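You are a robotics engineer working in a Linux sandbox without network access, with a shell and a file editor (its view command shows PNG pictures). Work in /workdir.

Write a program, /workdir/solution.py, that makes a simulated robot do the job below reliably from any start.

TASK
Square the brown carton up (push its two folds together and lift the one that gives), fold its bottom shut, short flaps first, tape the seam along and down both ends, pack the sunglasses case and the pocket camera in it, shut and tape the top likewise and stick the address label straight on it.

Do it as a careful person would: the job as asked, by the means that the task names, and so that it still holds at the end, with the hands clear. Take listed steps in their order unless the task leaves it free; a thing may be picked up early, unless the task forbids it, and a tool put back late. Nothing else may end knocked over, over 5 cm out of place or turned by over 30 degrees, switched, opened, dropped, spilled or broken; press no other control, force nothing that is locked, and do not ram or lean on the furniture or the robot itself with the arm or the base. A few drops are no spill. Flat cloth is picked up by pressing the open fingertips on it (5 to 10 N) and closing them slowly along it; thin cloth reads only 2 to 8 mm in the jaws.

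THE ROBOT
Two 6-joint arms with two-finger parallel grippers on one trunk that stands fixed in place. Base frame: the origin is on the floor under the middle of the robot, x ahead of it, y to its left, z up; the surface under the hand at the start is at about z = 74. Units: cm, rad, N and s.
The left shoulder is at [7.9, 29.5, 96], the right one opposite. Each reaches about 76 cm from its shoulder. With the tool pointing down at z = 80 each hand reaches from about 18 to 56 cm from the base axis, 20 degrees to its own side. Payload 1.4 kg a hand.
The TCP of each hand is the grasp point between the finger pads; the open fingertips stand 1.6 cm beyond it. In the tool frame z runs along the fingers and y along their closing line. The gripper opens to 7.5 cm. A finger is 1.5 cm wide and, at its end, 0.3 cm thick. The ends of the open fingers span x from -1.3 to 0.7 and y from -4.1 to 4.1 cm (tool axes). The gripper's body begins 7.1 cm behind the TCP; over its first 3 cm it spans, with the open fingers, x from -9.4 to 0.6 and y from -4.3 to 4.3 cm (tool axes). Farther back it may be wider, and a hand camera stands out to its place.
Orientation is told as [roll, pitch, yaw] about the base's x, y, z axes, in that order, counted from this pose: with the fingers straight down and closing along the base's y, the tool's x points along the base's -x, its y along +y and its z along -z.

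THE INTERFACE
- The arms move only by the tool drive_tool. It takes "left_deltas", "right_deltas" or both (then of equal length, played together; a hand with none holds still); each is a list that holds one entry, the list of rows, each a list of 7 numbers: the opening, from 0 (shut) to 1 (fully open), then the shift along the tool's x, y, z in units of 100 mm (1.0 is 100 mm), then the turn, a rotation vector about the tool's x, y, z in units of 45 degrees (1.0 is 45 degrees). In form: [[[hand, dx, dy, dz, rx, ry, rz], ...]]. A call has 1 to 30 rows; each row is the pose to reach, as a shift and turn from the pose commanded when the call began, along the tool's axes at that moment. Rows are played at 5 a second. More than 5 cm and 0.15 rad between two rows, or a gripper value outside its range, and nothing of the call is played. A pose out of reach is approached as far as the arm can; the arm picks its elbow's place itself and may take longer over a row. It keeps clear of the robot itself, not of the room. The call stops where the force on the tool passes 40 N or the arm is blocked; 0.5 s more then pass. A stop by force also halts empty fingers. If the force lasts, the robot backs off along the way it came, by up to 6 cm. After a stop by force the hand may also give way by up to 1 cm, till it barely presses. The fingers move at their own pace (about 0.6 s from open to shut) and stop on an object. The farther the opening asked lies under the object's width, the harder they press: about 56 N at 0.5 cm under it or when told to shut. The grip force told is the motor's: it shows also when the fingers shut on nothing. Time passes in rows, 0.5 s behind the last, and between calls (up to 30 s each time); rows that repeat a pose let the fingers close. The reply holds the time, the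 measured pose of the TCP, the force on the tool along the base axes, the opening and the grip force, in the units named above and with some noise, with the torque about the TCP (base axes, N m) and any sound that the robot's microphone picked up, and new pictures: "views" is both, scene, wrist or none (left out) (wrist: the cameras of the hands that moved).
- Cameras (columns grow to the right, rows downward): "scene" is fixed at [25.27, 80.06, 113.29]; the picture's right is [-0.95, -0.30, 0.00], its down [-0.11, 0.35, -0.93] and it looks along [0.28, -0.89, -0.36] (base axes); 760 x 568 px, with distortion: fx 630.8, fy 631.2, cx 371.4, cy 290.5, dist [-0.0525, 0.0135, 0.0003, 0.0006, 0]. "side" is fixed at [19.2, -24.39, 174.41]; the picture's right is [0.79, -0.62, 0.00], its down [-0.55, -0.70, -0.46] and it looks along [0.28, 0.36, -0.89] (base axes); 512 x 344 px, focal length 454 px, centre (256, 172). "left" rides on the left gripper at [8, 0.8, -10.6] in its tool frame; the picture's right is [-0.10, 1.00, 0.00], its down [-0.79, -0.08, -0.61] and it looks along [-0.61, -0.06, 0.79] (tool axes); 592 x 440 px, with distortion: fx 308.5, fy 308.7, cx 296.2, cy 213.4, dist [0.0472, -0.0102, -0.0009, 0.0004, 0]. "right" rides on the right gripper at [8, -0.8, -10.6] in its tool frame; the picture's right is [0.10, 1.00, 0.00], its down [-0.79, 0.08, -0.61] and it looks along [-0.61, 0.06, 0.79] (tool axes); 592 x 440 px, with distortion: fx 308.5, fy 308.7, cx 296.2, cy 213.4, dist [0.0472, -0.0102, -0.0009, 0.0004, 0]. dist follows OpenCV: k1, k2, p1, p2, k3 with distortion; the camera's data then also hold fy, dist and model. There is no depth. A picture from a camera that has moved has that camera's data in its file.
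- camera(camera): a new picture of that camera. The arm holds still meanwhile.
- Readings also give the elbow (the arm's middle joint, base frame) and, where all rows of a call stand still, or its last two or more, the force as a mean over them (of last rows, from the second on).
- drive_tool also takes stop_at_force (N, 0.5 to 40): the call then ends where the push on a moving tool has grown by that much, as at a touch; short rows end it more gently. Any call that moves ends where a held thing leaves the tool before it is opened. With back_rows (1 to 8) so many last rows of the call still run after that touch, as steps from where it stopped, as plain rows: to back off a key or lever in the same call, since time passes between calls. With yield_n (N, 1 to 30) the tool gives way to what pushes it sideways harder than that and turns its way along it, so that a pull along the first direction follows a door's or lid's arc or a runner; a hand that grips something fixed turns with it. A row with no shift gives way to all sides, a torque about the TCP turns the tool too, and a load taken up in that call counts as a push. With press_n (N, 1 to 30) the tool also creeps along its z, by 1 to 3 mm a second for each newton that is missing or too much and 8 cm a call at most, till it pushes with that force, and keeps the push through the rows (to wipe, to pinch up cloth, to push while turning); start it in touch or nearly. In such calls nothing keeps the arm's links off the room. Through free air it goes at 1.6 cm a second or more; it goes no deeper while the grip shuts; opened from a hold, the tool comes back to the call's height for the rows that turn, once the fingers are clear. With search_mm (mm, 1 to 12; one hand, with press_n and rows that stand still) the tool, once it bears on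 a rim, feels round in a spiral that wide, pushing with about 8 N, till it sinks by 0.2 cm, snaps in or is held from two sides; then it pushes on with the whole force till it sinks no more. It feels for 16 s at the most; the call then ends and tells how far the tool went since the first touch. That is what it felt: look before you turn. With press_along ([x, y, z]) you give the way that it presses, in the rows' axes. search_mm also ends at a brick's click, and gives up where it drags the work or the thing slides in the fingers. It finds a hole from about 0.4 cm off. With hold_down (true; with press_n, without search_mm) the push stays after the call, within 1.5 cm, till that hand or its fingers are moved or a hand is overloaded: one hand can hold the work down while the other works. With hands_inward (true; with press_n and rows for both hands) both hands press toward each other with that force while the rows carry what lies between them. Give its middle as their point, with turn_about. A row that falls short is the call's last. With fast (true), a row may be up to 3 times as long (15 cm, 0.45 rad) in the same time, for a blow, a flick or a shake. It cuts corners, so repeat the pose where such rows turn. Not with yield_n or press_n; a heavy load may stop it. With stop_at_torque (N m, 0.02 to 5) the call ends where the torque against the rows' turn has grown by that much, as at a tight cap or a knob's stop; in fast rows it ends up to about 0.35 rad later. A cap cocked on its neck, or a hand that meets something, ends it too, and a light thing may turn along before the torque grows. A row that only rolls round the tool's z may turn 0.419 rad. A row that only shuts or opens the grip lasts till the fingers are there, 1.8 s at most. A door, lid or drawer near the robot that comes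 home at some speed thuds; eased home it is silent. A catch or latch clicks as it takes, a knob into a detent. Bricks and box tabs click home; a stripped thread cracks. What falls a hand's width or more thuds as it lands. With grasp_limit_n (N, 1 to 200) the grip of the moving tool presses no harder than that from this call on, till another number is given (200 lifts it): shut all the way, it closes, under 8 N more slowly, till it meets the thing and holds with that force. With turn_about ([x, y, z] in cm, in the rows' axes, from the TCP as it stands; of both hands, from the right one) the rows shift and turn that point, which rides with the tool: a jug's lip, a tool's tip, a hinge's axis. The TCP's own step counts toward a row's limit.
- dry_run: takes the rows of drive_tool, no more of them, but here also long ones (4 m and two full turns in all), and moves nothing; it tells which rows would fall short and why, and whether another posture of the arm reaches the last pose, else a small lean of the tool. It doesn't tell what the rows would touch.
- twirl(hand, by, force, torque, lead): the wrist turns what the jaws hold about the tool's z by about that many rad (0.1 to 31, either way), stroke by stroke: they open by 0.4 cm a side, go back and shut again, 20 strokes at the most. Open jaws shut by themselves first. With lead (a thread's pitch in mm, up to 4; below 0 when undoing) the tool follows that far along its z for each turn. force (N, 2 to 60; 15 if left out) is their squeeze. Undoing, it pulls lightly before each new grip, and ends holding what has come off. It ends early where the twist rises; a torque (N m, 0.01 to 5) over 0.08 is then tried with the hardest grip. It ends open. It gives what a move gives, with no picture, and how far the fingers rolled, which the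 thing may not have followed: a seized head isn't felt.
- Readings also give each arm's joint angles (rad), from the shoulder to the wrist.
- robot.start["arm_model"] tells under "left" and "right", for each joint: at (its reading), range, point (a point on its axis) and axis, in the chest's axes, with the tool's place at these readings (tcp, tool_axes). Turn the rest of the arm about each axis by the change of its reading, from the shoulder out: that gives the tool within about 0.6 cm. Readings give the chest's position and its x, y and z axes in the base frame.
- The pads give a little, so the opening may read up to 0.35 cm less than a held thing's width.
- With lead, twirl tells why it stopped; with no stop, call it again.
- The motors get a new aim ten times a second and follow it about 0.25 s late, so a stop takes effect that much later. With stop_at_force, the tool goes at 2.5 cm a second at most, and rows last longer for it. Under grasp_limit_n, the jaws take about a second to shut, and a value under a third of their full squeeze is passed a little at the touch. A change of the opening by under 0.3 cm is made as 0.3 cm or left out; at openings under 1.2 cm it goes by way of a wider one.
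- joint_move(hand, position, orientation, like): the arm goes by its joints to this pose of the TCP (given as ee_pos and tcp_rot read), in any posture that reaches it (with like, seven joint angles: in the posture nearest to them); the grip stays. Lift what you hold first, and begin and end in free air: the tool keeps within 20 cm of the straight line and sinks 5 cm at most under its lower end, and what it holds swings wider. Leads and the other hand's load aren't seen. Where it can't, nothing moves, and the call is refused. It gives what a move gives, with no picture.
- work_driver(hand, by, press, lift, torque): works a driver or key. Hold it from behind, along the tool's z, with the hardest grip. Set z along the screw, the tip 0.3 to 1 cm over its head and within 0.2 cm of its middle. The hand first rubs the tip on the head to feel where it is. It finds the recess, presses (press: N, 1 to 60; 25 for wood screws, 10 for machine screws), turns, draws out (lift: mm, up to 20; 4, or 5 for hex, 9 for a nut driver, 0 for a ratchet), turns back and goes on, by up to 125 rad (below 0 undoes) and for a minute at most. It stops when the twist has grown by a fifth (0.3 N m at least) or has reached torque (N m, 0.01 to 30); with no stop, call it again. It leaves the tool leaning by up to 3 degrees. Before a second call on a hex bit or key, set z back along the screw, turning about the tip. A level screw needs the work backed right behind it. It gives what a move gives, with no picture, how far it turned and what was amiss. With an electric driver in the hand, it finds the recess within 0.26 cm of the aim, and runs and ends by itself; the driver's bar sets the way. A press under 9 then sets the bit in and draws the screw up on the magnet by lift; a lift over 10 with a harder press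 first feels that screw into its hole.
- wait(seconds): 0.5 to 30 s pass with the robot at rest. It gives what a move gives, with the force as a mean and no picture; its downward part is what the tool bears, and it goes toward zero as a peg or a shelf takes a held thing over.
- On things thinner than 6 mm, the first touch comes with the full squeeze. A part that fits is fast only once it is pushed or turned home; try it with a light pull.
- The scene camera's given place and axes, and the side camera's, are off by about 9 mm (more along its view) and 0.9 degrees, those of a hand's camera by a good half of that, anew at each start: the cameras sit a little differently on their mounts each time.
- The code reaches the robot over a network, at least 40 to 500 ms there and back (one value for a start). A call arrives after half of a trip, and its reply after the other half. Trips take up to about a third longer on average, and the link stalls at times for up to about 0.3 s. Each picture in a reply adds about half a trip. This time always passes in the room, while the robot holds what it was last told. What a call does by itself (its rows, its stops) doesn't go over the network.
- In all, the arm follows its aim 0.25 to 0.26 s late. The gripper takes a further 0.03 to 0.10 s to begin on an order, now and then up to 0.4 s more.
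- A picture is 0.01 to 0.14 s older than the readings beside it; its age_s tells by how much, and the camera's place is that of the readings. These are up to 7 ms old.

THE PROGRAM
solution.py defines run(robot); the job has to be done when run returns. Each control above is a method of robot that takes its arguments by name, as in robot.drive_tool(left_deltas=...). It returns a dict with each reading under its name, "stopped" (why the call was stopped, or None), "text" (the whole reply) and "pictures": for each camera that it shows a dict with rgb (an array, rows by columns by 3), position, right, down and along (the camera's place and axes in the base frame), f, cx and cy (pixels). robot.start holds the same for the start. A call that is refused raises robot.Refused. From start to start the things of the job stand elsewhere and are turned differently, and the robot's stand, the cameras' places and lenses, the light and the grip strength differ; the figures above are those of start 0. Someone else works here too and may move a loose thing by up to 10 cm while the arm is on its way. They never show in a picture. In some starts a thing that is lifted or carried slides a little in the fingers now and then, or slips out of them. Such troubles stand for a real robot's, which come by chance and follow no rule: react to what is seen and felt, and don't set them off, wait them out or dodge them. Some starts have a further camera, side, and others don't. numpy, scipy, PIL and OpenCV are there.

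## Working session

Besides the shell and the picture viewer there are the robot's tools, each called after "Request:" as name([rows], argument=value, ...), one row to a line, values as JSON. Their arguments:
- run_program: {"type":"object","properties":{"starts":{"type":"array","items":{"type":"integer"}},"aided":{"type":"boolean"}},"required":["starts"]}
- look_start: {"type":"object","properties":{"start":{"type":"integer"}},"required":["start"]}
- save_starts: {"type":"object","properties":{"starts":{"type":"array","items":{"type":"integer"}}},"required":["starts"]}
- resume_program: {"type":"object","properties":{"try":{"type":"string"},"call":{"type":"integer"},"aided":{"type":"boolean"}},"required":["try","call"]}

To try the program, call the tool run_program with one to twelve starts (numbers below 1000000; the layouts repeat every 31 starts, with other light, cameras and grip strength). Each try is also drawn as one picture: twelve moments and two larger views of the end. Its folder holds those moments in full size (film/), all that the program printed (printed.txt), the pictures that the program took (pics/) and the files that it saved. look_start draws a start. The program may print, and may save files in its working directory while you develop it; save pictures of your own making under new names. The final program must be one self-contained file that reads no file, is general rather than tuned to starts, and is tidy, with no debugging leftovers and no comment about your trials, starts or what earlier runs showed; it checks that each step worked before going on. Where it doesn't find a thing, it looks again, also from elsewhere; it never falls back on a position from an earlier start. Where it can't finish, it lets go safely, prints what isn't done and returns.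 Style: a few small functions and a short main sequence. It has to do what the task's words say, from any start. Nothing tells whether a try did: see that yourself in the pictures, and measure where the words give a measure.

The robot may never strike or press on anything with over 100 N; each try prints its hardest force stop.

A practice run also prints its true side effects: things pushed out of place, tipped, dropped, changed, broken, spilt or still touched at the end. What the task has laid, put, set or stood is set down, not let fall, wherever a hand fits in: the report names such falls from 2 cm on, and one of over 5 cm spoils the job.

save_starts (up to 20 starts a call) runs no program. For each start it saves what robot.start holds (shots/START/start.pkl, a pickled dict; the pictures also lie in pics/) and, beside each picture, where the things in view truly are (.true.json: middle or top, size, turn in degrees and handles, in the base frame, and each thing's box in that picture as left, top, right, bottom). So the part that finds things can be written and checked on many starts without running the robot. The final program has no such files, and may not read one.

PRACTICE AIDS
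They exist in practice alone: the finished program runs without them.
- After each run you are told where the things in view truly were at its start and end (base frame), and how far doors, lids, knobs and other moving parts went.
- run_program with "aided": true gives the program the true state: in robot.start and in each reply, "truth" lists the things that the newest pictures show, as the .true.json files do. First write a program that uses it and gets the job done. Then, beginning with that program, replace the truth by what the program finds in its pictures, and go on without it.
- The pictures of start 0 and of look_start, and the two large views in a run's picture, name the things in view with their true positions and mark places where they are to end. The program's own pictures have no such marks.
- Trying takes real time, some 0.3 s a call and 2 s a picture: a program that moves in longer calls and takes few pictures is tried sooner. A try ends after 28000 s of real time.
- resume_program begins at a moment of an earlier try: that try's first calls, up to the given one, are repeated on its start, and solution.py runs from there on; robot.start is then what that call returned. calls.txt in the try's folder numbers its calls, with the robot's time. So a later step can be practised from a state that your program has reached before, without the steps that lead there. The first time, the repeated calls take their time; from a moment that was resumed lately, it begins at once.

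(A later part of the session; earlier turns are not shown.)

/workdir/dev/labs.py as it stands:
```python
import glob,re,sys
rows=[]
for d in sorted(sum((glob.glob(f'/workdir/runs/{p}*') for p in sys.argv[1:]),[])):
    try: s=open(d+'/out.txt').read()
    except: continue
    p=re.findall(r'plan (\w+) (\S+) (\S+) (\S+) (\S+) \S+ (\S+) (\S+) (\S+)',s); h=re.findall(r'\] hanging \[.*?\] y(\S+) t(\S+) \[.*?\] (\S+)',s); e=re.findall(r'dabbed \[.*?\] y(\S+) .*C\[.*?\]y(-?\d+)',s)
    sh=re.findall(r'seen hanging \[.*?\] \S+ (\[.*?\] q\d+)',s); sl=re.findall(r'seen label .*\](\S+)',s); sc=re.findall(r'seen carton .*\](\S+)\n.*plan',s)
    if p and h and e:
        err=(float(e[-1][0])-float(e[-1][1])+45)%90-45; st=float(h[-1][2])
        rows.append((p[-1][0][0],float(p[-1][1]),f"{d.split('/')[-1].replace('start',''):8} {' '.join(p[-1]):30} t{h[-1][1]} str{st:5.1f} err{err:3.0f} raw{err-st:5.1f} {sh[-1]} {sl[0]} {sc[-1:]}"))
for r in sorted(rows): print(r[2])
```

```bash
cd /workdir; for d in runs/086_*; do echo "$d: $(cat $d/printed.txt | cut -c1-150 | tr '\n' '|')"; done; python3 dev/labs.py 086; cat dev/o dev/r dev/fo
```

```text
runs/086_start115: 
runs/086_start116: 
runs/086_start117: 
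runs/086_start118: 
runs/086_start124: 
runs/086_start125: 
runs/086_start127: 
runs/086_start128: 
runs/086_start129: 
runs/086_start132: 
runs/086_start133: 
runs/086_start135: 
086_115  left 52.5 90 15 16 25 0 -2     t41 str -0.1 err  3 raw  3.1 [-0. 0. -0. -3. 5. -1. 15.] q48 -0 ['1']
086_116  left 67.5 90 15 0 25 0 -2      t40 str  2.0 err  4 raw  2.0 [0. 0. 0. -3. -2. -3. 13.] q71 1 ['1']
086_117  left 67.5 90 25 16 35 0 -2     t49 str  6.5 err  3 raw -3.5 [-1. 2. -0. 1. -5. -6. 14.] q61 0 ['0']
086_129  left 82.5 90 25 16 25 10 2     t44 str  3.0 err  6 raw  3.0 [0. 0. 0. 0. 2. -2. 12.] q55 0 ['1']
086_118  left 90 90 25 16 25 20 2       t47 str -0.3 err  7 raw  7.3 [-0. -0. 0. -1. -2. -1. 11.] q70 1 ['1']
086_124  left 97.5 90 15 16 25 20 2     t44 str  0.3 err  5 raw  4.7 [0. -0. 0. -1. -1. -1. 15.] q71 1 ['2']
086_133  right -97.5 -90 15 16 25 10 -2 t42 str -5.4 err -1 raw  4.4 [1. -0. 0. 6. 3. 6. 15.] q84 1 ['1']
086_125  right 0 90 15 8 25 0 2         t39 str  0.7 err  0 raw -0.7 [0. -0. 0. 1. 2. -0. 13.] q84 1 ['1']
086_127  right 0 90 15 0 25 0 2         t39 str -0.3 err  1 raw  1.3 [-0. 0. 1. -1. 2. -0. 14.] q79 0 ['1']
086_128  right 0 -90 15 0 25 0 2        t39 str  2.5 err  2 raw -0.5 [-0. 1. 1. -1. 3. -3. 15.] q77 0 ['1']
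086_132  right 0 -90 15 0 25 0 2        t39 str  0.1 err  0 raw -0.1 [0. 1. 1. -0. 1. -0. 16.] q70 1 ['1']
086_135  right 22.5 90 15 8 25 0 2      t39 str  0.5 err  0 raw -0.5 [0. -0. 0. -1. 1. -1. 9.] q76 -0 ['0']
#!/bin/bash
# o [width] [run prefix] [grep pattern]
n=${2:-$(ls /workdir/runs | tail -1 | cut -c1-3)}
for d in /workdir/runs/$n*; do echo "# $(basename $d)"; grep -E "${3:-.}" $d/out.txt | sed 's/ bbf=90//; s/ fbf=90//; s/ lbf=90//; s/ rbf=90//; s/ lw=90//' | cut -c1-${1:-220}; done
#!/bin/bash
# r run from to [width] [grep]
awk -v a=$2 -v b=$3 '{ if (match($0,/^\[[0-9]+\]/)) n=substr($0,2,RLENGTH-2)+0; if (n>=a && n<=b) print }' /workdir/runs/$1*/out.txt | grep -E "${5:-.}" | sed 's/ bbf=90//; s/ fbf=90//; s/ lbf=90//; s/ rbf=90//; s/ lw=90//; s/w2.18//' | cut -c1-${4:-170}
#!/usr/bin/env python3
# fo run a b : forces
import sys,glob,pickle
f=open(sorted(glob.glob(f'/workdir/runs/{sys.argv[1]}*'))[-1]+'/replies.pkl','rb')
try:
    while True:
        k,r=pickle.load(f)
        if int(sys.argv[2])<=k<=int(sys.argv[3]) and 'left_ee_pos' in r: print(k,'L',r['left_ee_pos'],r['left_contact_force'],'R',r['right_ee_pos'],r['right_contact_force'])
except EOFError: pass
```

```bash
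cd /workdir && cat src/d_taping.py
```

```text
# ---------------------------------------------------------------- the tape gun

GUN_AXES = DOWN @ turn(Z, 180)    # in the hand that tapes with it
ROLLER_IN_HAND = GUN_AXES.T @ (ROLLER - HANDLE)
ON_TOP, ON_WALL = -6.5 * Z, 5.5 * Y    # the roller's push


def handle_grip(gun, lean=None):
    """The grip for taping, or with a lean the one turned the other way round, for shifting the gun."""
    R = gun.R @ (GUN_AXES if lean is None else tool(0, lean))
    return Way(gun.at(*HANDLE) + R @ FINGERTIP, R, 0)


def grip_gun(job, grip):
    hand = job.rig.left
    approach(job, {hand: grip.shifted(7 * Z).jaws(5.5)}, 98)
    job.last_look(hand, "tape gun", job.gun)
    hand.move(grip.jaws(5.5), step=2, hold=1)
    expect(norm(hand.miss()) < 1.2, "the fingers did not get round the tape gun's handle")
    hand.set_jaws(0, grasp_limit_n=FULL_GRIP)
    job.note("gun gripped")
    expect(hand.holds(2.2, 0.4), "the tape gun is not in the jaws")
    hand.work_with(load=GUN_WEIGHT, load_at=grip.R.T @ (job.gun.at(1.2) - grip.p) + FINGERTIP)


def release_gun(job, grip):
    hand = job.rig.left
    hand.settle(grip.shifted(0.8 * Z).pushing(-0.5 * Z))
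    hand.work_with()
    hand.move(grip, step=1, hold=1)
    hand.set_jaws(5.5)
    hand.move(hand.way.shifted(7 * Z))
    job.note("gun released")
    withdraw(job, hand)


def shift_gun(job, goal):
    hand, gun = job.rig.left, job.gun
    lean, = easiest([(10,), (20,), (30,), (40,)], lambda lean: hand.ease([handle_grip(gun, lean), handle_grip(goal, lean)]))
    grip_gun(job, handle_grip(gun, lean))
    hand.move(*(handle_grip(place, lean).shifted(1.2 * Z) for place in (gun, goal)), step=2)
    job.gun = goal
    release_gun(job, handle_grip(goal, lean))
    expect(job.find_gun().near(goal, 2.5, 10), "the tape gun did not get to its place")


def turn_gun(job):
    """Turn the gun on its board so that the hand can take it for taping."""
    def place(angle, nearer):
        R = turn(Z, angle)
        return Frame(vec(*job.gun_board.at(3.4 - nearer, 1)[:2], GUN_HEIGHT) - R @ ROLL, R)
    options = itertools.product((-55, -62, -70), (6, 9, 12, 3))
    gun = job.find_gun()
    job.gun_home = job.gun_home or gun
    shift_gun(job, place(*easiest(options, lambda *option: job.rig.left.ease([handle_grip(place(*option))]))))


def return_gun(job):
    job.find_gun()
    shift_gun(job, job.gun_home)


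def gun_way(box, along, height, slope, push=ZERO):
    """The roller's middle over the seam, with the handle leading at a slope. Heights count from the shut flaps."""
    forward, up = vec(0, -cosd(slope), -sind(slope)), vec(0, -sind(slope), cosd(slope))
    R = box.R @ np.column_stack([forward, up, -X]) @ GUN_AXES
    return Way(box.at(0, along, height + 0.45), R, 0, box.R @ push)


def gun_ready(box):
    return gun_way(box, 14, 7, 38)


@contextlib.contextmanager
def holding_gun(job):
    """The left hand has the gun ready beyond the carton, and lays it back whatever happens."""
    hand, grip = job.rig.left, handle_grip(job.find_gun())
    grip_gun(job, grip)
    try:
        hand.move(grip.shifted(10 * Z), step=2)
        hand.work_with(ROLLER_IN_HAND, hand.load, hand.load_at)
        job.rig.travel({hand: gun_ready(job.carton.moved(-8))})
        yield
    finally:
        if hand.holds(2.2, 0.8) or MOCK:
            beside = gun_ready(job.carton.moved(-8))
            hand.back_off((beside.p - hand.p) * Z)
            hand.move(beside)
            hand.work_with(FINGERTIP, hand.load, hand.load_at)
            job.rig.travel({hand: grip.shifted(10 * Z)})
            release_gun(job, grip)
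        hand.work_with()


def line_up(job):
    """See where the seam runs, and how far the gun has sagged sideways in the jaws."""
    def gun(numbers):
        return Frame(hand.tcp, hand.R @ GUN_AXES).child(nudge(numbers)).moved(*-HANDLE)
    hand = job.rig.left
    hand.settle(gun_ready(job.carton))
    view = look_along_seam(job)
    numbers, (share,) = fit(lambda numbers: tape_parts(gun(numbers)), vec(0, -1, 0, 0, 2, 0), (0.5, 0.5, 0.5, 1, 3, 1), [view], (16, 12, 8, 5, 3))
    job.seen("tape", gun(numbers), (), share, [view], tape_parts)
    expect(share > 0.4, "the tape gun has slid in the jaws")
    sag = (gun(numbers).at(*ROLLER) - hand.p) @ hand.R[:, 2]
    hand.work_with(hand.point + sag * Z, hand.load, hand.load_at)
    job.note("sag", sag, numbers)


def roll(hand, box, along, height, slope, push=ZERO):
    """Move the roller, and tell how far along the seam and how high it has got."""
    hand.move(gun_way(box, along, height, slope, push), step=1.2, hold=1, steer=0.5)
    hand.rig.job.note("roll", along, height, slope, box.local(hand.p) - 0.45 * Z)
    return box.local(hand.p)[1:] - (0, 0.45)


def roll_up_wall(hand, box):
    """Start a strip on the near wall and carry it over the edge. Tells where on the top it has got to, and whether it stuck."""
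    wall = -LONG / 2 - BOARD - ROLLER_RADIUS
    hand.move(gun_way(box, 0, 4, 60), gun_way(box, wall - 2, 3.5, 80))
    hand.settle(gun_way(box, wall - 2, -4.5, 80))
    hand.rig.heard = ""
    for height in (-4.5, -4.5, -2.5):
        wall, _ = roll(hand, box, wall, height, 80, ON_WALL)
    stuck = hand.rig.has_heard("rip")
    roll(hand, box, wall, -1, 80, 0.8 * ON_WALL)
    roll(hand, box, wall, 2.4, 80)
    hand.settle(gun_way(box, wall + 2.2, 2.4, 77))
    return wall + 2.2, stuck


def roll_along_top(hand, box, start, slope):
    """Lay tape from a start, over the far edge and down that wall. Tells whether it was heard to come off the roll all the way."""
    _, top = roll(hand, box, start, ROLLER_RADIUS + (slope - 45) / 60, slope, ON_TOP)    # the gun hangs lower as it gets steeper
    expect(-1.2 < top - ROLLER_RADIUS < 2.5, "the roller did not land on the flaps")
    stuck = []
    for along in np.linspace(start, 7, int((7 - start) / 2.7) + 1)[1:]:
        _, last = roll(hand, box, along, top, np.interp(along, (start, 7), (slope, 40)), ON_TOP)
        stuck.append(hand.rig.has_heard("rip"))
    for along in range(8, 16):
        wall, height = roll(hand, box, along, top, 38, ON_TOP)
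        if height < last - 0.6 or MOCK and along == 11:
            return roll_down_and_cut(hand, box, wall, last - ROLLER_RADIUS) and all(stuck)
    raise Trouble("the tape gun did not find the carton's far edge")


def roll_down_and_cut(hand, box, wall, top):
    roll(hand, box, wall + 0.3, top - 1.2, 33)
    wall, _ = roll(hand, box, wall, top - 1.5, 30, -0.8 * ON_WALL)
    hand.rig.heard = ""
    for down in (3, 4.8):
        wall, _ = roll(hand, box, wall, top - down, 30, -ON_WALL)
    stuck = hand.rig.has_heard("rip")
    for slope in (30, 40, 48, 54, 60):
        roll(hand, box, wall, top - 4.8, slope, -0.35 * ON_WALL)
        if hand.rig.has_heard("snap"):
            break
    hand.move(gun_way(box, wall + 2.5, top - 4, 45), gun_way(box, wall + 2.5, 9, 45), step=2)
    return stuck


def pin_carton(job, way, stages):
    """Bring the right fingertips down on the carton, by stages of a height and a push."""
    hand = job.rig.right
    hand.settle(way.shifted((stages[0][0] + 3) * Z), tries=2)
    for height, force in stages:
        hand.move(way.shifted(height * Z).pushing(-force * Z), step=1.2, hold=1, steer=0.7)
        job.note("pin")
        expect(norm(hand.miss(firmly=True)) < 3, "the fingertips slid off the flaps")


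def tack_flaps(job):
    """Hold both long flaps shut at the near end, a finger on each, and tape their far half."""
    hand, box = job.rig.left, job.carton
    spread = np.clip(SHORT * (1 - sind(job.flaps[2:].min())) + 2, 5.6, WIDE)
    pin_carton(job, Way(box.at(0, -6.5, 0.45), box.R @ tool(90, 45), spread), ((3, 1), (2, 4), (1, 8), (0.3, 13), (0, 17)))
    hand.settle(gun_way(box, -1, 3, 45))
    roll_along_top(hand, box, -1, 45)
    hand.other.back_off(7 * Z)


def lay_strip(job):
    """Pin the carton down beside the seam and lay one strip from wall to wall."""
    hand, box = job.rig.left, job.carton
    ways = [(Way(box.at(5.5, 0, 0.45), box.R @ tool(*posture), 0),) for posture in ((122, 60, -28), (120, 52, -35), (135, 65, -8))]
    pin, = easiest(ways, lambda way: hand.other.ease([way.shifted(-Z)], job.blocks()))
    pin_carton(job, pin, ((0, 5), (0, 13), (0, 20)))
    start, stuck = roll_up_wall(hand, box)
    stuck &= roll_along_top(hand, box, start, 75)
    hand.other.back_off(2 * Z - 3 * pin.R[:, 2])
    withdraw(job, hand.other)
    expect(stuck, "the tape did not stick all the way")


def tape_seam(job):
    job.find_upright()
    with holding_gun(job):
        line_up(job)
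        if not job.is_shut():
            tack_flaps(job)
            line_up(job)
            expect(job.is_shut(), "the tape did not hold the flaps")
        lay_strip(job)
    job.flaps[:] = 90
    job.find_upright()
    look_along_seam(job)
    withdraw(job, job.rig.right)
    expect(job.is_shut(), "the tape did not hold the flaps")
```

```bash
cd /workdir && dev/o 170 086 "TROUBLE|^[a-z_]+: " | grep -v "^\[" ; dev/o 200 086_start133 "==|TROUBLE|^[a-z_]+: "
```

```text
# 086_start115
# 086_start116
# 086_start117
# 086_start118
# 086_start124
pack_camera: the fingers did not get round the camera
place_label: stopped in row 10 (left hand): the held thing left the tool; the commanded pose is now the measured one
# 086_start125
# 086_start127
# 086_start128
tape_seam: an arm fell short of its way
tape_seam: an arm fell short of its way
tape_seam: an arm fell short of its way
pack_case: the fingers did not get round the case
pack_case: the fingers did not get round the case
pack_case: the case did not go down into the carton
# 086_start129
# 086_start132
# 086_start133
square_up: stopped in row 5 (left hand): the force on the tool passed its limit at 40 N (the readings are from after the stop); the commanded pose is now the measured one
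# 086_start135
pack_camera: the camera is not in the jaws
# 086_start133
[67] == survey C[47.9,15.0,74.2]y-85t0 lw=2
square_up: stopped in row 5 (left hand): the force on the tool passed its limit at 40 N (the readings are from after the stop); the commanded pose is now the measured one
[203] TROUBLE L[41.2 23.3 74. ]e[0. 0. 0.] R[37.2 -5.3 82. ]e[0. 0. 0.] C[40.6,11.3,74.2]y-98t0 fbf=1 ftf=1 ltf=1 lw=60
[245] == square_up C[39.4,5.6,74.2]y-100t0 fbf=1 ftf=1 ltf=1 lw=92
[261] == stand_up C[29.9,0.1,86.1]y-91t90 bbf=1 fbf=1 ftf=1 ltf=1 lw=89
[318] == fold_short_flaps C[30.1,-2.4,86.1]y-86t90 fbf=1 ltf=1 lw=88
[318] == <lambda> C[30.1,-2.4,86.1]y-86t90 fbf=1 ltf=1 lw=88
[426] == fold_long_flaps R[31.3 -7.9 106.9]e[0.1 0.2 0.2] C[36.1,5.2,86.1]y-139t90 bbf=53 btf=1 fbf=53 ltf=1 lw=88 rbf=89
[447] == turn_gun C[36.1,5.2,86.1]y-139t90 bbf=53 btf=1 fbf=53 ltf=1 lw=88 rbf=89
[556] == tape_seam C[36.2,5.5,86.1]y-139t90 ftf=1 ltf=1 lw=88
[573] == slide_carton C[33.0,1.7,86.1]y-89t90 ftf=1 ltf=1 lw=88
[589] == lay_on_side C[44.6,2.5,88.5]y-90t180 btf=1 ftf=-1 ltf=1 lw=88
[603] == stand_up C[44.3,-0.1,79.2]y-90t90 btf=1 ltf=1 lw=88
[616] == drag_to C[42.1,4.1,79.2]y-56t90 ltf=1 lw=88
[646] == pack_case C[42.1,4.1,79.2]y-56t90 ltf=1 lw=88
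[712] == pack_camera C[42.7,4.9,79.2]y-50t90 ftf=-1 ltf=1 lw=88 rtf=-1
[728] == drag_to C[44.0,0.4,79.2]y-89t90 ftf=-1 ltf=1 lw=88 rtf=-1
[784] == fold_short_flaps C[44.1,-0.3,79.2]y-92t90 btf=-2 ftf=-1 ltf=84 lw=88 rtf=84
[784] == <lambda> C[44.1,-0.3,79.2]y-92t90 btf=-2 ftf=-1 ltf=84 lw=88 rtf=84
[899] == fold_long_flaps R[32. -9.2 100.7]e[-0.2 -0.1 -0.1] C[45.4,-5.3,79.2]y-131t90 btf=51 ftf=53 ltf=87 rtf=87
[1011] == tape_seam C[45.5,-5.3,79.2]y-131t90 btf=90 ftf=90 ltf=90 rtf=90
[1033] == return_gun C[45.5,-5.3,79.2]y-131t90 btf=90 ftf=90 ltf=90 rtf=90
[1050] == make_way_for_label C[47.6,-0.6,79.2]y-93t90 btf=90 ftf=90 ltf=90 rtf=90
[1089] == place_label C[47.2,2.3,79.2]y-91t90 btf=90 ftf=90 ltf=90 rtf=90
[1117] == press_label C[47.2,2.3,79.2]y-91t90 btf=90 ftf=90 ltf=90 rtf=90
```

View /workdir/runs/086_start133/film.png

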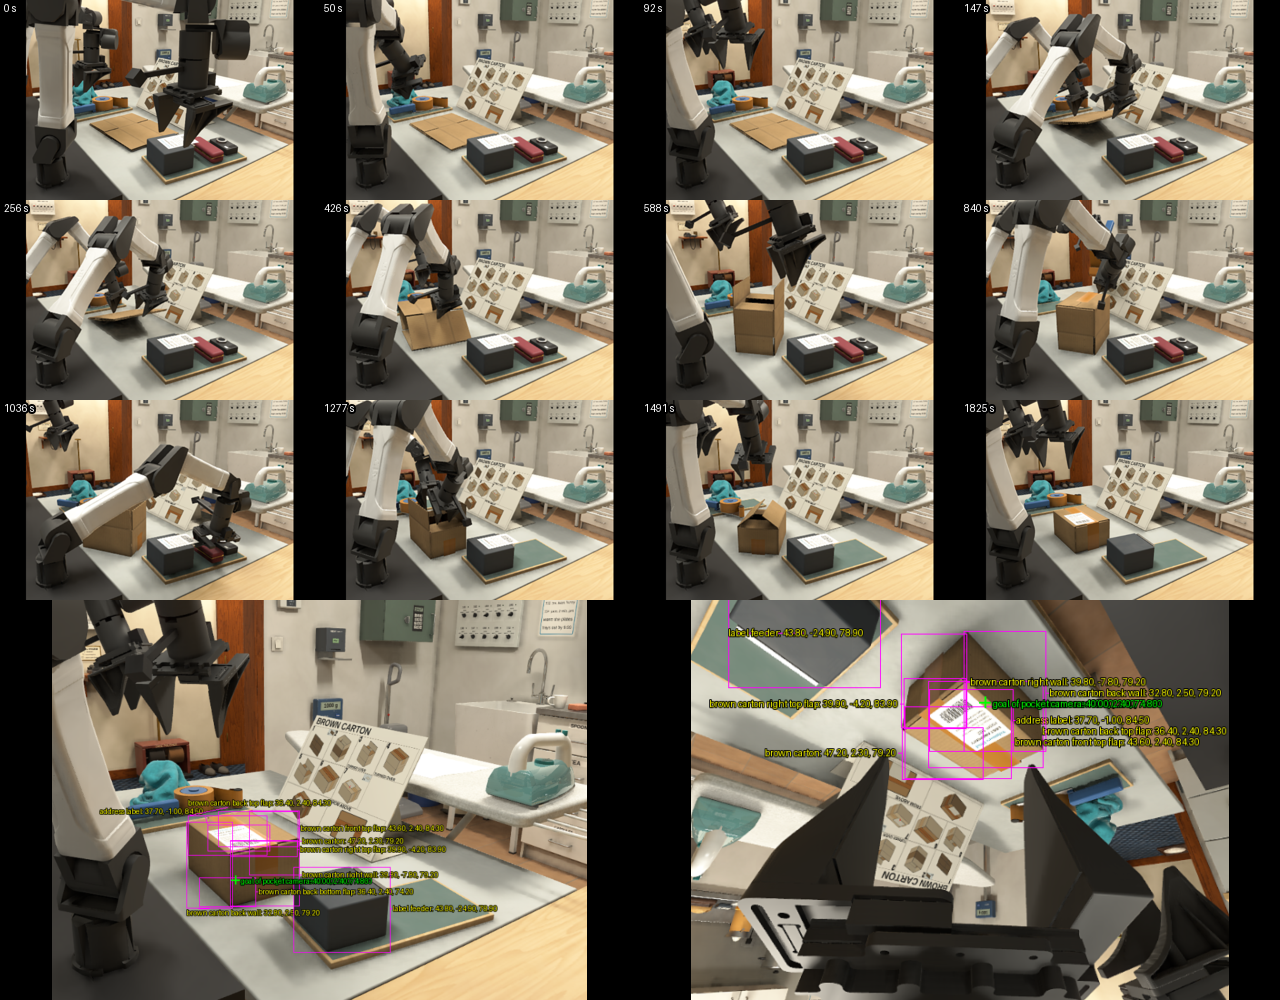

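```bash
cd /workdir && dev/r 086_start133 60 246 190; ls runs/086_start133 runs/086_start133/film
```

```text
[62] seen tape gun [43.4 38.5] 3 q91 err[-1.6 0.9]0
[66] seen tray [53.2 -25.8] 173 q71 err[-0.4 0.3]1
[67] == survey C[47.9,15.0,74.2]y-85t0 lw=2
[70] seen lying carton [47.4 15.5] 5 [3.] q86 err[0. 0.]-0
[70] room 0.62 1 [-2. 0. 0.] 0 C[47.9,15.0,74.2]y-85t0 lw=2
[73] meet L[45.7 27.6 73.8]e[0.7 -0.2 0.6] R[48.9 -10.8 74.5]e[0.6 0.4 -0. ] C[47.9,15.0,74.2]y-85t0 lw=2
[74] meet L[45.8 26.1 73.8]e[0.7 0.2 0.5] R[48.8 -9.3 74.5]e[0.7 -0. -0. ] C[47.9,14.8,74.2]y-85t0 lw=2
[75] push 0 9 0.45 L[45.8 25.9 73.8]e[-0. 0.2 0. ] R[48.8 -9.1 74.6]e[0. -0.2 -0.1] C[47.9,14.8,74.2]y-85t0 lw=2
[76] push 10 14 0.85 L[45.8 25.7 73.8]e[-0. 0.4 -0. ] R[48.2 -8.9 75.3]e[0.5 -0.2 1.1] C[47.8,14.8,74.4]y-86t1 lw=2
[77] push 10 23 1.58 L[45.9 25.4 73.9]e[-0.1 0.7 -0.1] R[48.1 -8.5 75.5]e[0.6 -0.6 0.8] C[47.7,14.9,74.2]y-86t0 lw=5
[78] push 20 23 1.71 L[45.9 25.4 73.9]e[-0.1 0.7 -0. ] R[48.1 -8.2 77.6]e[0.6 -0.3 1. ] C[47.7,14.9,74.2]y-86t0 lw=14
[79] push 28 19 1.66 L[45.9 25.6 73.9]e[-0.1 0.5 -0. ] R[48.1 -7.8 79.5]e[0.5 -0. 0.7] C[47.8,14.8,74.2]y-86t0 lw=22
[80] push 40 11 1.85 L[45.8 25.9 73.8]e[-0. 0.2 0. ] R[48.2 -6.7 82.3]e[0.3 0.4 0.3] C[47.8,14.7,74.3]y-86t0 lw=36
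[81] push 52 7 2.96 L[45.8 26. 73.8]e[-0. 0.1 0. ] R[48.1 -4.5 85. ]e[0.2 0.3 -0.5] C[47.9,14.6,74.3]y-85t1 lw=51
[82] let go L[45.8 25.9 73.8]e[-0. 0.2 -0. ] R[48.6 -10.4 84.8]e[0. -0.1 0.2] C[47.8,14.5,74.2]y-86t0 lw=16
[88] seen lying carton [47.4 13.5] 5 [16.] q98 err[0.1 -0.2]-0
[92] crease 15.65 0 19 L[46.5 23.5 74.4]e[0. 0.3 -0. ] R[49. -7.6 77.7]e[0. -0.1 0. ] C[47.8,13.1,74.2]y-85t0 lw=14
[94] crease 25.65 0 19 L[46.7 21.9 75.6]e[-0.2 2. -1.2] R[48.6 -5.6 79.9]e[0.4 -1.1 0.1] C[47.7,14.4,74.2]y-85t0 lw=22
[96] crease 35.65 0 19 L[46.7 22. 75.3]e[-0.2 1.9 -0.9] R[48.8 -5.5 82. ]e[0.1 0.2 -0. ] C[47.7,14.6,75.6]y-85t8 lw=10
[98] crease 45.65 0 19 L[46.8 22.6 75.1]e[-0.3 1.3 -0.7] R[49.1 -4.6 83.4]e[-0.4 1. 0.3] C[47.8,15.4,76.6]y-84t14 lw=2
[100] crease 55 0 6 L[47. 23.7 75.2]e[-0.5 0.2 -0.8] R[49.2 -2.8 84.9]e[-0.6 1.2 0.1] C[48.1,16.7,77.1]y-85t17 lw=2
[102] crease 55 1.67 6 L[47. 23.4 75.3]e[-0.3 -1.2 -0.9] R[48.8 -2.9 85.1]e[-0. -0.4 -0. ] C[47.9,16.6,77.1]y-85t17 lw=2
[104] crease 55 3.33 6 L[47.5 21.2 75.4]e[-0.7 -0.7 -1. ] R[48.3 -4.9 85.6]e[0.6 -0. -0.6] C[48.2,14.7,77.3]y-87t18 lw=2
[106] crease 55 5 6 L[47.8 19.4 75.4]e[-0.9 -0.5 -1. ] R[49. -6.8 85.2]e[-0. 0.1 -0.1] C[48.6,12.9,77.1]y-87t17 lw=2
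[108] crease 55 5 48 L[48.5 18.2 75.5]e[-1.6 0.7 -1.1] R[49.6 -7.9 84.7]e[-0.6 1.3 0.4] C[49.4,11.5,77.0]y-87t17 lw=2
[110] crease 64.8 5 48 L[48.4 18.5 75.7]e[-1.5 0.4 -1.3] R[49.3 -7.1 86.7]e[-0.5 2.3 -0.5] C[49.3,11.8,77.7]y-88t20 lw=2
[112] crease 74.6 5 48 L[48.3 18.9 75.7]e[-1.4 0. -1.3] R[48.6 -6.5 87. ]e[0.1 3.6 0.1] C[49.0,12.2,77.8]y-89t21 lw=2
[114] crease 84.4 5 48 L[48.3 19.1 75.8]e[-1.4 -0.2 -1.4] R[48.7 -6. 87.3]e[-0.2 5. 0.2] C[49.1,12.5,77.9]y-89t22 lw=2
[116] crease 94.2 5 48 L[48.3 19.1 75.7]e[-1.4 -0.2 -1.3] R[48.6 -5.8 87.1]e[-0.3 6.8 0.4] C[49.0,12.6,77.9]y-89t22 lw=2
[118] crease 104 5 48 L[48.3 19.1 75.7]e[-1.4 -0.2 -1.3] R[48.5 -5.7 86.9]e[-0.3 8.6 0.2] C[49.0,12.6,77.9]y-89t22 lw=2
[119] steep L[47.1 16.3 76.2]e[-0.2 2.5 -1.8] R[45.4 -4. 79.1]e[2.8 6.9 8. ] C[48.0,16.7,75.5]y-94t7 lw=2
[120] left gone L[45.9 28.5 88.7]e[0.2 0.3 0.3] R[45.5 -0.9 79.8]e[2.7 3.8 7.4] C[47.3,19.6,74.5]y-92t2 lw=18
[122] pressed L[46. 28.6 88.7]e[0.2 0.2 0.3] R[45.7 3. 77.6]e[2.1 4.7 5.8] C[46.8,23.7,74.2]y-90t0 lbf=1 lw=13
[123] released L[46. 28.6 88.7]e[0.2 0.2 0.3] R[48.3 1.1 87.1]e[0. 0. 0.4] C[47.1,23.5,74.2]y-88t0 lbf=1 lw=8
[129] seen lying carton [47.4 20.3] 1 [6.] q36 err[0.8 -3.7]-1
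[132] seen lying carton [47.1 20.7] 1 [7.] q38 err[0.5 -3.3]-1
[135] seen lying carton [47. 21.3] 1 [7.] q38 err[0.4 -2.7]-1
[138] seen lying carton [46.6 24.3] 2 [9.] q86 err[0. 0.3]-0
[144] crease 8.53 0 19 L[46.2 33.4 74.6]e[0.1 1.3 -0.2] R[47.4 3. 75.9]e[-0.2 -0.2 0.2] C[47.2,23.8,74.2]y-88t0 lw=5
[146] crease 18.53 0 19 L[45.8 32. 75.3]e[0.5 2.7 -0.9] R[46.9 4.9 78.9]e[0.3 -1.6 -0.5] C[47.0,25.4,74.7]y-89t3 lw=9
[148] crease 28.53 0 19 L[46. 32. 75.]e[0.3 2.7 -0.6] R[46.9 4.9 80.5]e[0.3 -0.5 0. ] C[47.0,25.5,75.7]y-89t9 lw=2
[150] crease 38.53 0 19 L[46.2 32.2 75.1]e[0.2 2.5 -0.7] R[47.3 5.2 82.5]e[-0.1 0.7 -0. ] C[47.2,25.6,76.3]y-88t12 lw=2
[152] crease 48.53 0 19 L[46.3 32.4 75.3]e[0. 2.3 -0.9] R[47.6 5.8 83.7]e[-0.5 1.9 0.4] C[47.4,25.8,76.6]y-88t14 lw=2
[154] crease 55 0 6 L[47.7 34. 75.3]e[-1.4 0.7 -0.9] R[48.2 7.9 84.7]e[-1.2 1.3 0.4] C[48.7,27.4,76.9]y-90t16 lw=2
[156] crease 55 4 6 L[47.5 32.2 75.3]e[-1.1 -1.5 -0.9] R[45.6 6.1 85.3]e[1.6 -1. -0.3] C[47.9,26.1,77.1]y-95t17 lw=2
[158] crease 55 8 6 L[48.3 27.1 75.5]e[-1.7 -0.4 -1.1] R[47.4 1.2 85. ]e[-0.1 -0. 0.1] C[48.9,21.2,77.0]y-93t16 lw=2
[160] crease 55 12 6 L[48.8 22.5 75.5]e[-2.2 0.2 -1.1] R[47.4 -3.3 85.2]e[0. 0.5 -0.1] C[49.3,16.5,77.1]y-94t17 lw=2
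[162] crease 55 12 48 L[48.6 22.6 75.7]e[-1.9 0.1 -1.3] R[47.5 -3.3 85.4]e[-0.1 0.4 -0.3] C[49.3,16.5,77.1]y-94t17 lw=2
[164] crease 64.8 12 48 L[48.6 22.7 75.8]e[-1.9 0. -1.4] R[47.7 -2.7 86.1]e[-0.3 1.7 0.1] C[49.4,16.6,77.4]y-93t19 lw=2
[166] crease 74.6 12 48 L[48.6 22.8 75.9]e[-2. -0.1 -1.5] R[47.7 -2.3 86.7]e[-0.5 3.1 0.3] C[49.4,16.7,77.6]y-93t20 lw=2
[168] crease 84.4 12 48 L[48.6 22.9 75.9]e[-1.9 -0.2 -1.5] R[47.5 -1.9 87.3]e[-0.3 4.6 0.2] C[49.3,16.8,77.8]y-94t21 lw=2
[170] crease 94.2 12 48 L[48.6 22.9 75.9]e[-2. -0.2 -1.5] R[47.3 -1.7 87.1]e[-0.1 6.4 0.4] C[49.3,16.9,77.8]y-94t21 lw=2
[172] crease 104 12 48 L[48.6 22.9 75.9]e[-2. -0.2 -1.5] R[47.2 -1.4 87.1]e[-0.1 8.1 -0. ] C[49.2,17.0,77.9]y-94t22 lw=2
[173] steep L[47. 19.9 75.8]e[-0.4 2.7 -1.4] R[43.7 -0.4 78.4]e[3.4 7.1 8.7] C[48.3,20.2,75.2]y-100t6 lw=2
[174] left gone L[46.3 32.5 88.7]e[0.1 0.2 0.3] R[43.9 3.4 79.4]e[3.3 3.2 7.7] C[47.8,23.2,74.2]y-99t0 lw=7
[176] pressed L[46.3 32.5 88.7]e[0.1 0.2 0.3] R[44.6 7.9 77.6]e[2.4 3.6 5.8] C[47.8,23.2,74.2]y-99t0 lw=6
[177] released L[46.3 32.5 88.7]e[0.1 0.2 0.3] R[47.2 5. 87.1]e[0. -0.1 0.4] C[47.8,23.2,74.2]y-99t0 lw=6
[183] seen lying carton [47. 23.6] -9 [7.] q96 err[-0.3 -0.1]0
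[183] room -3.06 1 [-6. -7. 0.] 0 C[47.8,23.2,74.2]y-99t0 lw=6
[194] seen lying carton [41.4 16.2] -11 [5.] q99 err[-0.2 -0.1]1
[197] meet L[43.3 28. 73.8]e[0.4 -0.1 0.6] R[35.4 -9.9 74.4]e[0.9 0.5 0. ] C[42.1,15.8,74.2]y-102t0 lw=4
[198] meet L[42.8 26.2 73.9]e[0.7 0.6 0.5] R[35.4 -9.7 74.5]e[1.1 1.4 0. ] C[41.9,15.0,74.2]y-101t0 lw=5
[199] push 0 9 1.54 L[42.4 25.3 73.8]e[0.4 0.9 0. ] R[35.8 -9.2 74.6]e[-0.3 -0.5 -0.2] C[41.7,14.4,74.3]y-101t1 lw=6
[200] push 10 14 2.01 L[42.4 25.1 73.9]e[0.4 1.1 -0. ] R[35.9 -8.8 76.3]e[-0.4 -0.7 0. ] C[41.7,14.4,74.3]y-101t1 lw=13
[201] push 10 29 3.19 L[42.5 24.6 73.9]e[0.4 1.7 -0. ] R[36.2 -8.2 77. ]e[-0.8 -1.3 -0.7] C[41.8,14.5,74.3]y-100t1 lw=16
[202] push 20 29 3.78 L[42.5 24.6 73.9]e[0.4 1.6 -0. ] R[36.5 -7.1 80. ]e[-0.9 -1.7 -1.5] C[41.8,14.5,74.3]y-100t1 lw=29
[203] STOP stopped in row 5 (left hand): the force on the tool passed its limit at 40 N (the readings are from after the stop); the commanded pose is now the measured one []
square_up: stopped in row 5 (left hand): the force on the tool passed its limit at 40 N (the readings are from after the stop); the commanded pose is now the measured one
[203] TROUBLE L[41.2 23.3 74. ]e[0. 0. 0.] R[37.2 -5.3 82. ]e[0. 0. 0.] C[40.6,11.3,74.2]y-98t0 fbf=1 ftf=1 ltf=1 lw=60
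[214] seen lying carton [40.7 15. ] -9 [37.] q92 err[-0.2 -0.2]-0
[218] crease 37.06 0 19 L[42.5 25.6 74. ]e[-0. -0.3 0.4] R[37.8 -3.4 82.4]e[-0.1 0. -0.2] C[41.4,14.8,74.2]y-99t0 fbf=1 ftf=1 ltf=1 lw=36
[219] crease 47.06 0 19 L[42.5 25.4 74. ]e[-0. -0.2 0.4] R[38.3 -1.3 84.4]e[-0.3 -0.3 -0.4] C[41.4,14.9,74.2]y-99t0 fbf=1 ftf=1 ltf=1 lw=48
[221] crease 55 0 6 L[42. 25.2 74.4]e[0.5 0.1 -0. ] R[39. 0.8 85.9]e[-0.7 -0.7 -0.9] C[41.2,14.6,74.2]y-97t0 fbf=1 ftf=1 ltf=1 lw=60
[223] crease 55 2.33 6 L[42.6 22.9 74.8]e[-0.6 0. -0.4] R[38. -2.2 84.9]e[-0.1 -0.1 0.2] C[41.2,12.9,74.2]y-100t0 fbf=1 ftf=1 ltf=1 lw=53
[225] crease 55 4.67 6 L[42.4 20.5 74.8]e[-0.7 0.2 -0.4] R[37.1 -4.8 84.5]e[0.4 0.3 0.5] C[40.7,10.6,74.2]y-101t0 fbf=1 ftf=1 ltf=1 lw=51
[227] crease 55 7 6 L[42. 18. 74.8]e[-0.7 0.3 -0.4] R[37. -7. 84.9]e[0.1 0.1 0.2] C[40.3,8.1,74.2]y-101t0 fbf=1 ftf=1 ltf=1 lw=53
[228] crease 55 7 48 L[41.8 18.1 74.6]e[-0.5 0.2 -0.2] R[36.9 -7. 84.9]e[0.2 0.1 0.2] C[40.3,8.1,74.2]y-101t0 fbf=1 ftf=1 ltf=1 lw=53
[230] crease 64.8 7 48 L[41.5 18.1 74.6]e[-0.2 0.2 -0.2] R[37.1 -5.3 86.2]e[0.3 0.3 0.1] C[40.0,7.8,74.2]y-101t0 fbf=1 ftf=1 ltf=1 lw=63
[231] crease 74.6 7 48 L[41. 18.6 73.8]e[0.3 -0.2 0.6] R[37.6 -3.5 87. ]e[0.1 0.3 -0. ] C[40.1,7.9,74.2]y-100t0 fbf=1 ftf=1 ltf=1 lw=71
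[232] crease 84.4 7 48 L[41. 18.5 73.9]e[0.3 -0.2 0.5] R[38.2 -1.4 87.6]e[-0.1 0.1 -0.1] C[40.2,7.8,74.2]y-100t0 fbf=1 ftf=1 ltf=1 lw=83
[233] crease 94.2 7 48 L[41. 18.5 73.9]e[0.3 -0.2 0.5] R[38.5 0.7 87.8]e[-0.1 -0.1 -0.3] C[40.1,7.8,74.2]y-100t0 fbf=1 ftf=1 ltf=1 lw=94
[234] crease 104 7 48 L[41. 18.5 73.9]e[0.3 -0.2 0.5] R[38.8 2.7 87.4]e[-0.1 -0.2 -0.3] C[40.1,7.7,74.2]y-100t0 fbf=1 ftf=1 ltf=1 lw=104
[235] steep L[41. 18.5 73.9]e[0.3 -0.2 0.5] R[38.8 2.9 87.1]e[-0.1 -0.3 0. ] C[40.1,7.7,74.2]y-100t0 fbf=1 ftf=1 ltf=1 lw=106
[236] left gone L[43.1 28.8 89. ]e[-0.2 -0.6 0. ] R[38.7 2.9 87.1]e[-0.1 -0.4 0. ] C[40.1,7.7,74.2]y-100t0 fbf=1 ftf=1 ltf=1 lw=106
[238] pressed L[43.1 28.8 88.9]e[-0.2 -0.6 0.1] R[39.2 6.3 83.7]e[0.3 0.9 -0.2] C[39.8,6.4,74.2]y-100t0 fbf=1 ftf=1 ltf=1 lw=135
[239] released L[43.1 28.8 88.9]e[-0.2 -0.6 0.1] R[38.8 0.9 87.7]e[-0.4 -0.1 -0.3] C[39.4,5.6,74.2]y-99t0 fbf=1 ftf=1 ltf=1 lw=107
[245] seen lying carton [39. 6.2] -9 [91.] q86 err[0.1 0.1]1
[245] == square_up C[39.4,5.6,74.2]y-100t0 fbf=1 ftf=1 ltf=1 lw=92
runs/086_start133:
calls.txt
film
film.png
out.txt
pics
printed.txt
replies.pkl
seen_062.jpg
seen_066.jpg
seen_070.jpg
seen_088.jpg
seen_1006.jpg
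seen_1009.jpg
seen_1014.jpg
seen_1018.jpg
seen_1032.jpg
seen_1036.jpg
seen_1050.jpg
seen_1053.jpg
seen_1057.jpg
seen_1071.jpg
seen_1114.jpg
seen_1117.jpg
seen_129.jpg
seen_132.jpg
seen_135.jpg
seen_138.jpg
seen_183.jpg
seen_194.jpg
seen_214.jpg
seen_245.jpg
seen_260.jpg
seen_278.jpg
seen_294.jpg
seen_318.jpg
seen_331.jpg
seen_334.jpg
seen_349.jpg
seen_365.jpg
seen_423.jpg
seen_426.jpg
seen_429.jpg
seen_433.jpg
seen_446.jpg
seen_450.jpg
seen_453.jpg
seen_457.jpg
seen_467.jpg
seen_498.jpg
seen_551.jpg
seen_554.jpg
seen_559.jpg
seen_573.jpg
seen_589.jpg
seen_603.jpg
seen_616.jpg
seen_619.jpg
seen_623.jpg
seen_649.jpg
seen_659.jpg
seen_662.jpg
seen_675.jpg
seen_687.jpg
seen_691.jpg
seen_715.jpg
seen_728.jpg
seen_744.jpg
seen_760.jpg
seen_784.jpg
seen_797.jpg
seen_813.jpg
seen_816.jpg
seen_833.jpg
seen_892.jpg
seen_895.jpg
seen_899.jpg
seen_902.jpg
seen_905.jpg
seen_909.jpg
seen_913.jpg
seen_922.jpg
seen_954.jpg
solution.py
state.pkl
views.pkl

runs/086_start133/film:
00_0s.png
01_50s.png
02_92s.png
03_147s.png
04_256s.png
05_426s.png
06_588s.png
07_840s.png
08_1036s.png
09_1277s.png
10_1491s.png
11_1825s.png
```

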